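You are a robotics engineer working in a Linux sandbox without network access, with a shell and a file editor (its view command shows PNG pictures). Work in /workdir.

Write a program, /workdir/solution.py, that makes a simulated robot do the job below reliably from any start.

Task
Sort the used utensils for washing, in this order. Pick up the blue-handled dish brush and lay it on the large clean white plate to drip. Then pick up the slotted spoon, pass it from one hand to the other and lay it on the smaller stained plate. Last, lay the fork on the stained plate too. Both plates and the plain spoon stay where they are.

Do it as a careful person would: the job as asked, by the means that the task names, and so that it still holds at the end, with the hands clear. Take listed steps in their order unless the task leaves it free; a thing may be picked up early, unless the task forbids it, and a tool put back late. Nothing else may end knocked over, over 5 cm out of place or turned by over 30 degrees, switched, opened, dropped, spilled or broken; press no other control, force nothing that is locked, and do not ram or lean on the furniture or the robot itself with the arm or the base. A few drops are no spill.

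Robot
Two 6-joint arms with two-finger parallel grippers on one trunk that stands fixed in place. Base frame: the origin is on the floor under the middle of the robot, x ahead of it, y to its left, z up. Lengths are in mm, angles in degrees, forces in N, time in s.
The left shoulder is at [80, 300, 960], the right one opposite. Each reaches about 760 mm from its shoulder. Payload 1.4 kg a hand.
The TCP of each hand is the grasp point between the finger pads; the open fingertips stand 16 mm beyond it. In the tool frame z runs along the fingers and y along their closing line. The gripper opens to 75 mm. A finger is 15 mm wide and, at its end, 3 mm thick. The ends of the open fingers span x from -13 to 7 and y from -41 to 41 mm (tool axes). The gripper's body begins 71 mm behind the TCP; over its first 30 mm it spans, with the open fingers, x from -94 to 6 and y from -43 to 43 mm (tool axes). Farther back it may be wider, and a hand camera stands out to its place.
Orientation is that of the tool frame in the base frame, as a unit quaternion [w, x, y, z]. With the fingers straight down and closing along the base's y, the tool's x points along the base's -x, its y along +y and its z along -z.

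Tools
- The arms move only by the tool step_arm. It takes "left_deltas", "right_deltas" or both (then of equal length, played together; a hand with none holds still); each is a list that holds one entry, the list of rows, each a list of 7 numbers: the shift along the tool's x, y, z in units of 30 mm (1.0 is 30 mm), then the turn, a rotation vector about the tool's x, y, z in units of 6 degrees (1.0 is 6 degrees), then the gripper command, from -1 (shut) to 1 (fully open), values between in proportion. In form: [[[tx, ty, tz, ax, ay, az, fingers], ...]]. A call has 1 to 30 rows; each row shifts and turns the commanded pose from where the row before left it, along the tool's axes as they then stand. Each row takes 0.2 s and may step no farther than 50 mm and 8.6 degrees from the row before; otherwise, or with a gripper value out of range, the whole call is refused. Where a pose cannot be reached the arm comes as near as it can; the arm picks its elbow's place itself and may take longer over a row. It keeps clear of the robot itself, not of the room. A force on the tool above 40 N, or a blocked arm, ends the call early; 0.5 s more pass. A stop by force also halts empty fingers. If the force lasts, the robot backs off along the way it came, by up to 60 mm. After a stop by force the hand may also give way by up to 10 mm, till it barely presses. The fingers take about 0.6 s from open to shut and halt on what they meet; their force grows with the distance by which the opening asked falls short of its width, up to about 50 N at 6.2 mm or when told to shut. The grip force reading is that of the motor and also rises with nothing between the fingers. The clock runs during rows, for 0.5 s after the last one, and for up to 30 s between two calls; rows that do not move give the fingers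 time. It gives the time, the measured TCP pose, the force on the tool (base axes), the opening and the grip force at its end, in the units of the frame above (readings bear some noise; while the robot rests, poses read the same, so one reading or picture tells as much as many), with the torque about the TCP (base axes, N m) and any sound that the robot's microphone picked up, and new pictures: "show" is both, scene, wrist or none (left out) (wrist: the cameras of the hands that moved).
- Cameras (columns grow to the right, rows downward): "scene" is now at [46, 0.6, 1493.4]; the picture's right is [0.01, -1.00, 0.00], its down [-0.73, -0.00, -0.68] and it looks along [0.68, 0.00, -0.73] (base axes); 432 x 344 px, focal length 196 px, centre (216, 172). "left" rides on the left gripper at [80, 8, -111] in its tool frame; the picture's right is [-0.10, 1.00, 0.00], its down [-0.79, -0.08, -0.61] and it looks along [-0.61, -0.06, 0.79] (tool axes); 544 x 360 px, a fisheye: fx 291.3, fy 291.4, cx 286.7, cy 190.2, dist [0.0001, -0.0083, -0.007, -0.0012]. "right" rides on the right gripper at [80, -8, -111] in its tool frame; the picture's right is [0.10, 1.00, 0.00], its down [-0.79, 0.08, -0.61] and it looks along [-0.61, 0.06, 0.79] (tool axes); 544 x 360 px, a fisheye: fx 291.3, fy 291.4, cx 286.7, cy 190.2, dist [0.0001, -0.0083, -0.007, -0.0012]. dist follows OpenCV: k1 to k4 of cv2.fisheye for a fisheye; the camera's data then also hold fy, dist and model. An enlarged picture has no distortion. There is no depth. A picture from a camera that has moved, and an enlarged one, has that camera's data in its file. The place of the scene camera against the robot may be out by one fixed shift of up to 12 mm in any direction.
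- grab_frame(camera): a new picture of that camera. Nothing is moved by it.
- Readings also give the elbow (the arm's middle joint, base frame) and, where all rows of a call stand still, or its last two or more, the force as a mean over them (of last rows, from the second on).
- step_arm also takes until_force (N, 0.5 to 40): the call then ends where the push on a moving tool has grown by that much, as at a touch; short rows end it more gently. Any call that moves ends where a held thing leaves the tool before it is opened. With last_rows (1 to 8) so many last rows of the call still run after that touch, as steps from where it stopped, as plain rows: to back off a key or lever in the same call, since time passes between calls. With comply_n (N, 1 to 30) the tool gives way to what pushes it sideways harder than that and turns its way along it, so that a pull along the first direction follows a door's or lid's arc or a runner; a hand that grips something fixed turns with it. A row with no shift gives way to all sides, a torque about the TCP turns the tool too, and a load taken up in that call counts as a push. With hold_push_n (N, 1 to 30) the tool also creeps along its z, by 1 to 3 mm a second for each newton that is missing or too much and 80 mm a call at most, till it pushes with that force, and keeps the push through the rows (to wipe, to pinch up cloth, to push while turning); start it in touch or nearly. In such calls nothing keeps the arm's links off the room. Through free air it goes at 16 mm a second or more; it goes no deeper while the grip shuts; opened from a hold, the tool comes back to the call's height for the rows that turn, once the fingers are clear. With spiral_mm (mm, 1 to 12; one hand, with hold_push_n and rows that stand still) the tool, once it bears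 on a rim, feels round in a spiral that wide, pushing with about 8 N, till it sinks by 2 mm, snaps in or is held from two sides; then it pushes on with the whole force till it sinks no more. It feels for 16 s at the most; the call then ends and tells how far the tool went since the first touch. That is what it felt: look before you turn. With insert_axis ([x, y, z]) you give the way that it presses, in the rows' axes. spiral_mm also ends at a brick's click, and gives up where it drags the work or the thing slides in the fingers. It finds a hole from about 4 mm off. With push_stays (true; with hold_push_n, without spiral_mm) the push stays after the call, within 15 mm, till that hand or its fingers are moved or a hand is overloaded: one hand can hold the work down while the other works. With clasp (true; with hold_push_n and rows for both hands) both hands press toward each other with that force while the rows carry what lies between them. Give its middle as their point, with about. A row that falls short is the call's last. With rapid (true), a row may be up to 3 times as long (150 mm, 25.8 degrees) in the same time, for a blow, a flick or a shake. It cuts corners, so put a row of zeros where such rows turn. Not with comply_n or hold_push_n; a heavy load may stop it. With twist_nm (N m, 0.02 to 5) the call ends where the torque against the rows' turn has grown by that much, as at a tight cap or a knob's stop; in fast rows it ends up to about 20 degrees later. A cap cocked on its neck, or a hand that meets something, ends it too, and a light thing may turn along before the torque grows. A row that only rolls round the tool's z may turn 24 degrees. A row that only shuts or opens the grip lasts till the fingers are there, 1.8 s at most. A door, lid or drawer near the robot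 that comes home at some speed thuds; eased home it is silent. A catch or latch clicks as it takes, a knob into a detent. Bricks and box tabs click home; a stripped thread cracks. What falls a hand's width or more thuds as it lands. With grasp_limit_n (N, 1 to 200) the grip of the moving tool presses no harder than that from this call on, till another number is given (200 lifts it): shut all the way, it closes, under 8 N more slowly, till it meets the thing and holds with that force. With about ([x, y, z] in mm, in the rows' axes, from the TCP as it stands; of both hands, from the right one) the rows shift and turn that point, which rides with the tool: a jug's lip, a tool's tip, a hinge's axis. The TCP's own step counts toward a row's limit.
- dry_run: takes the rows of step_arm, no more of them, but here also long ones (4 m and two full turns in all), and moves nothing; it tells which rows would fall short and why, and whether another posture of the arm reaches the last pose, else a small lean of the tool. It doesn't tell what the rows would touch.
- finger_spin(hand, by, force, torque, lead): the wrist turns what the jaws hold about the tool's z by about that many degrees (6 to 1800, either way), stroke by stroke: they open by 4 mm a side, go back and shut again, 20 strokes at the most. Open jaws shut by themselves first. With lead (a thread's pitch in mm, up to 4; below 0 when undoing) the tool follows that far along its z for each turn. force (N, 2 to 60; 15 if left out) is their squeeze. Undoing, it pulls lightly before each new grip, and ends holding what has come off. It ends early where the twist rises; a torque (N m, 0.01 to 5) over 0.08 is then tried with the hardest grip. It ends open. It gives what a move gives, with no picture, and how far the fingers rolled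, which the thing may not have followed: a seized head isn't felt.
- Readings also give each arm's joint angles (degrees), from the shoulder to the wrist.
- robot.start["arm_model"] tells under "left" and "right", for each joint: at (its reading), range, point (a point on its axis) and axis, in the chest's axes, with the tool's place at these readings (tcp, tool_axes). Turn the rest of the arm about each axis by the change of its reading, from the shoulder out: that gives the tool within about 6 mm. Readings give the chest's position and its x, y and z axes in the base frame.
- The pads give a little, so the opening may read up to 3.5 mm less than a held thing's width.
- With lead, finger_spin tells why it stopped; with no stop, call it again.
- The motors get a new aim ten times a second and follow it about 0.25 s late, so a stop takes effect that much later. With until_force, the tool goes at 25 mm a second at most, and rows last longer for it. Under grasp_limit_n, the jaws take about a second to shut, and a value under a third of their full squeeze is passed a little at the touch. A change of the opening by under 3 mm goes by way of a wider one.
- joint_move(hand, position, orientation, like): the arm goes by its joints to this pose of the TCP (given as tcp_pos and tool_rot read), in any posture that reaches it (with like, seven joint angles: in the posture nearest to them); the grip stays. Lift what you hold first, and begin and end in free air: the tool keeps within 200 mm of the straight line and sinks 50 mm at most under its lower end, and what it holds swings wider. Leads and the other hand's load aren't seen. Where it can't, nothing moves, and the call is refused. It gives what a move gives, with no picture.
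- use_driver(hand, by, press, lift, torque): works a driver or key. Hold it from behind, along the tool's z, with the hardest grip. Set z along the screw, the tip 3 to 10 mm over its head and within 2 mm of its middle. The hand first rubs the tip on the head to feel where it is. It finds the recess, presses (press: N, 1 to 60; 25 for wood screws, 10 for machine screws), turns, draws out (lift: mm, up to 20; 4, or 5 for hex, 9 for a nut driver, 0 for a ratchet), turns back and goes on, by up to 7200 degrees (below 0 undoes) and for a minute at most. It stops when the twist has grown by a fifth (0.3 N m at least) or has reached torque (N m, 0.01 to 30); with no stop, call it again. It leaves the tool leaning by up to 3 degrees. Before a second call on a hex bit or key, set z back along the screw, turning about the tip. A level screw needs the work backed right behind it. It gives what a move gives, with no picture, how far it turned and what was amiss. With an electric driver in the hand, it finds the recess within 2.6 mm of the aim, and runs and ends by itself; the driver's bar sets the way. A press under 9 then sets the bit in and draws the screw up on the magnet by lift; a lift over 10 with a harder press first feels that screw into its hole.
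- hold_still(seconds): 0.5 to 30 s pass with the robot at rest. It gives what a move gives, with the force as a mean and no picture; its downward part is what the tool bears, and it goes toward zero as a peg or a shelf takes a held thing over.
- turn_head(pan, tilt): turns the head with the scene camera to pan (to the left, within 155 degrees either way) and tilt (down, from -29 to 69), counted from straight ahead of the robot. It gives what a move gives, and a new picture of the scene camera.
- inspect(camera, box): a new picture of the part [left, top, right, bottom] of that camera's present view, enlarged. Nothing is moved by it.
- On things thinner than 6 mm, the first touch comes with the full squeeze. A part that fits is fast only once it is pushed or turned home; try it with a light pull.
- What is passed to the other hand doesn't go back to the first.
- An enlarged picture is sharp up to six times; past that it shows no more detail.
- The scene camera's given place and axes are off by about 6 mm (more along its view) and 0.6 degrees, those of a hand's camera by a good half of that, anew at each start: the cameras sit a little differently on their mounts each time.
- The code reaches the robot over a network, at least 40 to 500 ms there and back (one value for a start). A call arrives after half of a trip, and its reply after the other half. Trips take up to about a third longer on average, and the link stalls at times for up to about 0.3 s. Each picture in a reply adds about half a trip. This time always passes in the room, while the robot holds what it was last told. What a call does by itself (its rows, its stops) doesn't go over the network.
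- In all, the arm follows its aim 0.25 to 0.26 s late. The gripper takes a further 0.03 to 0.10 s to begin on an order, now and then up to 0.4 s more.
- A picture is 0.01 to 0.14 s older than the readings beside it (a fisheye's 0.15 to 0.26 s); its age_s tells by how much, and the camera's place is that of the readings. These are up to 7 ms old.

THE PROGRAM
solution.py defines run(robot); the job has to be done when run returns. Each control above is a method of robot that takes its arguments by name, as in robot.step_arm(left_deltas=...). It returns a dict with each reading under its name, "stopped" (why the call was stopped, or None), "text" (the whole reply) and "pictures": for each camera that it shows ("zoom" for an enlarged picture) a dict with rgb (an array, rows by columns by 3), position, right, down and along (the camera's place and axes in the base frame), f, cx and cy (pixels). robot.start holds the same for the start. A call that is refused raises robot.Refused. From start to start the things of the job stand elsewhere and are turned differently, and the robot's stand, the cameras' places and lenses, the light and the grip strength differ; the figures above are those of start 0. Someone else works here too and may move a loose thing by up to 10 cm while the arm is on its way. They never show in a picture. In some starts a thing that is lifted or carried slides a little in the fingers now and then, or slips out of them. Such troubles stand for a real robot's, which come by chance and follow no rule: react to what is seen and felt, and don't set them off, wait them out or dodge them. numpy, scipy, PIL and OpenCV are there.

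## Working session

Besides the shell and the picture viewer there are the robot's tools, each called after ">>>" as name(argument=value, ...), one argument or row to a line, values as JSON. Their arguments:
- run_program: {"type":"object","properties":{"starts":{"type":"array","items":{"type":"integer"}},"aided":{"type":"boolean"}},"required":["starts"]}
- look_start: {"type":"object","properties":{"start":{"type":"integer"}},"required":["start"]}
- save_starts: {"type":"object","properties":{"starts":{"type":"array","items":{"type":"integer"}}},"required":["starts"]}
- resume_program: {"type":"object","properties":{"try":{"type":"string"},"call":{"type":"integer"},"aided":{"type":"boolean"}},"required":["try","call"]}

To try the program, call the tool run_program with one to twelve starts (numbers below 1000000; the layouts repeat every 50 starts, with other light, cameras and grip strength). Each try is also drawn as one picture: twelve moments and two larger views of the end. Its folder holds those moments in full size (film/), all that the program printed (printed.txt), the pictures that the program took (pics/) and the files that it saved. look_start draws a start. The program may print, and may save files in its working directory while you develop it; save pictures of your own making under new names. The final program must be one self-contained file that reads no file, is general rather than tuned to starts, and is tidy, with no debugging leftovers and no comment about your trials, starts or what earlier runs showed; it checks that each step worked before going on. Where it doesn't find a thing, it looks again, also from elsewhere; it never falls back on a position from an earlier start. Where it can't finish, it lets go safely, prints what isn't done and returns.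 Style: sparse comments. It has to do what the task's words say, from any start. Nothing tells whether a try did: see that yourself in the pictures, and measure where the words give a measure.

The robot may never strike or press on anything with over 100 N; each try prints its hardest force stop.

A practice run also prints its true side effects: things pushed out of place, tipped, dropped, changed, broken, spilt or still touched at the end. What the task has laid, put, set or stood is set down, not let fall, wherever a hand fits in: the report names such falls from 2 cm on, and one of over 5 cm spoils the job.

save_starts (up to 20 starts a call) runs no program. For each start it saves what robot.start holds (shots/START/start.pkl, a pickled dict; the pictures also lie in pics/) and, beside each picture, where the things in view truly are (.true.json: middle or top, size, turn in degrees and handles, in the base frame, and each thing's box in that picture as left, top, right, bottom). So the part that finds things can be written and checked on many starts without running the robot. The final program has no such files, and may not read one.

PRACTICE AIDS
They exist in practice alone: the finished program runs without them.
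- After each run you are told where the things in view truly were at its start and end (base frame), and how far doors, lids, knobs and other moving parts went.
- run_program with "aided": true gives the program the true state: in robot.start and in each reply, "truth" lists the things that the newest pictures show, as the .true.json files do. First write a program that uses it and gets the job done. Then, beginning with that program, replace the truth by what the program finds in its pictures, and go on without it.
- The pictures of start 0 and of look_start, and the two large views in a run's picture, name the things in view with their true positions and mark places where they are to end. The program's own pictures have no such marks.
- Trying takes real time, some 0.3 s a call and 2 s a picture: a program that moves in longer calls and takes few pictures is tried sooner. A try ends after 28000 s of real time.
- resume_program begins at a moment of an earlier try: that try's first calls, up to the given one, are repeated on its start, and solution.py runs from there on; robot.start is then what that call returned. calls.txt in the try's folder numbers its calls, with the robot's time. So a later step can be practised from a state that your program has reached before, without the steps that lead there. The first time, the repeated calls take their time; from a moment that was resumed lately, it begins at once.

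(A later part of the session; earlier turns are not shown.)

```bash
cd /workdir; python3 - <<'E'
import cv2,glob,numpy as np
P=[('44','064_right'),('44','065_right'),('44','077_right'),('45','158_left'),('45','159_left'),('45','169_left'),('46','096_right'),('46','098_right'),('46','123_right')]
ims=[]
for d,n in P:
    im=cv2.resize(cv2.imread('/workdir/runs/024_start%s/pics/%s.png'%(d,n)),(400,265));cv2.putText(im,d+' '+n,(5,20),0,0.6,(0,0,255),2);ims.append(im)
cv2.imwrite('/workdir/dev/v.png',np.vstack([np.hstack(ims[i:i+3]) for i in (0,3,6)]))
E
```

```text
(no output)
```

View /workdir/dev/v.png

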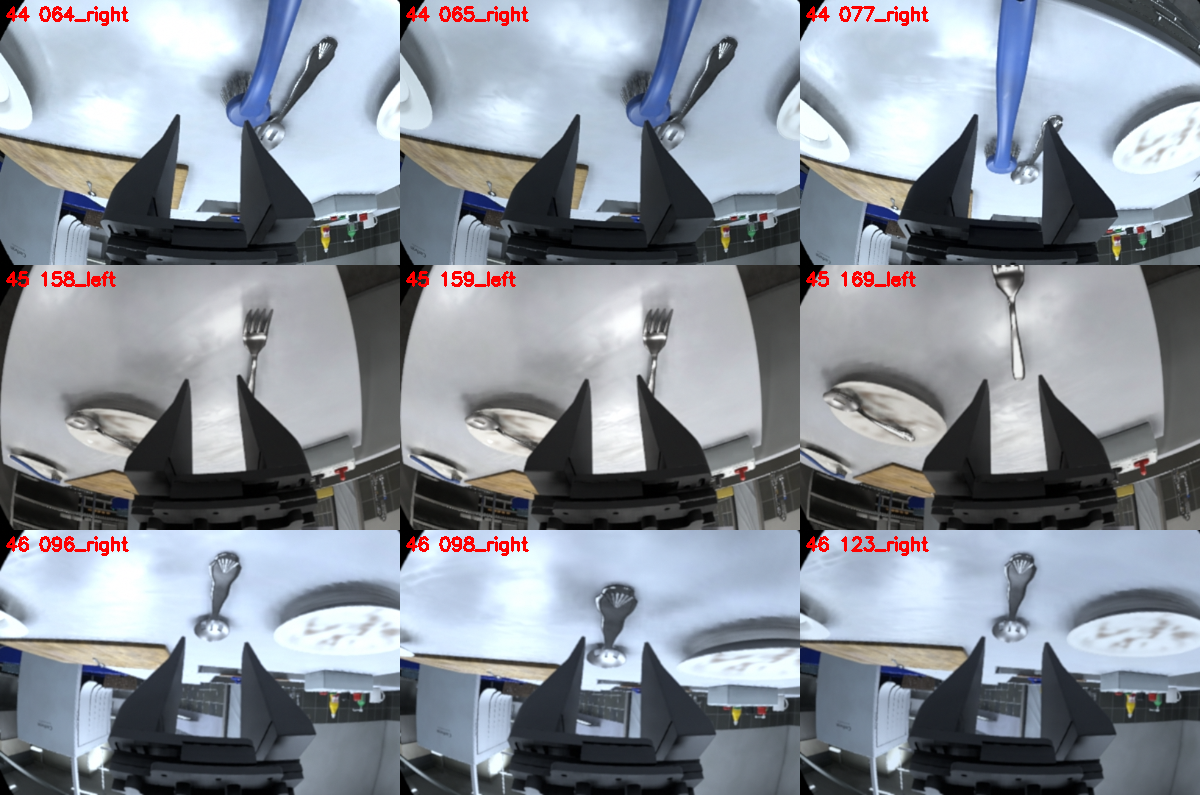

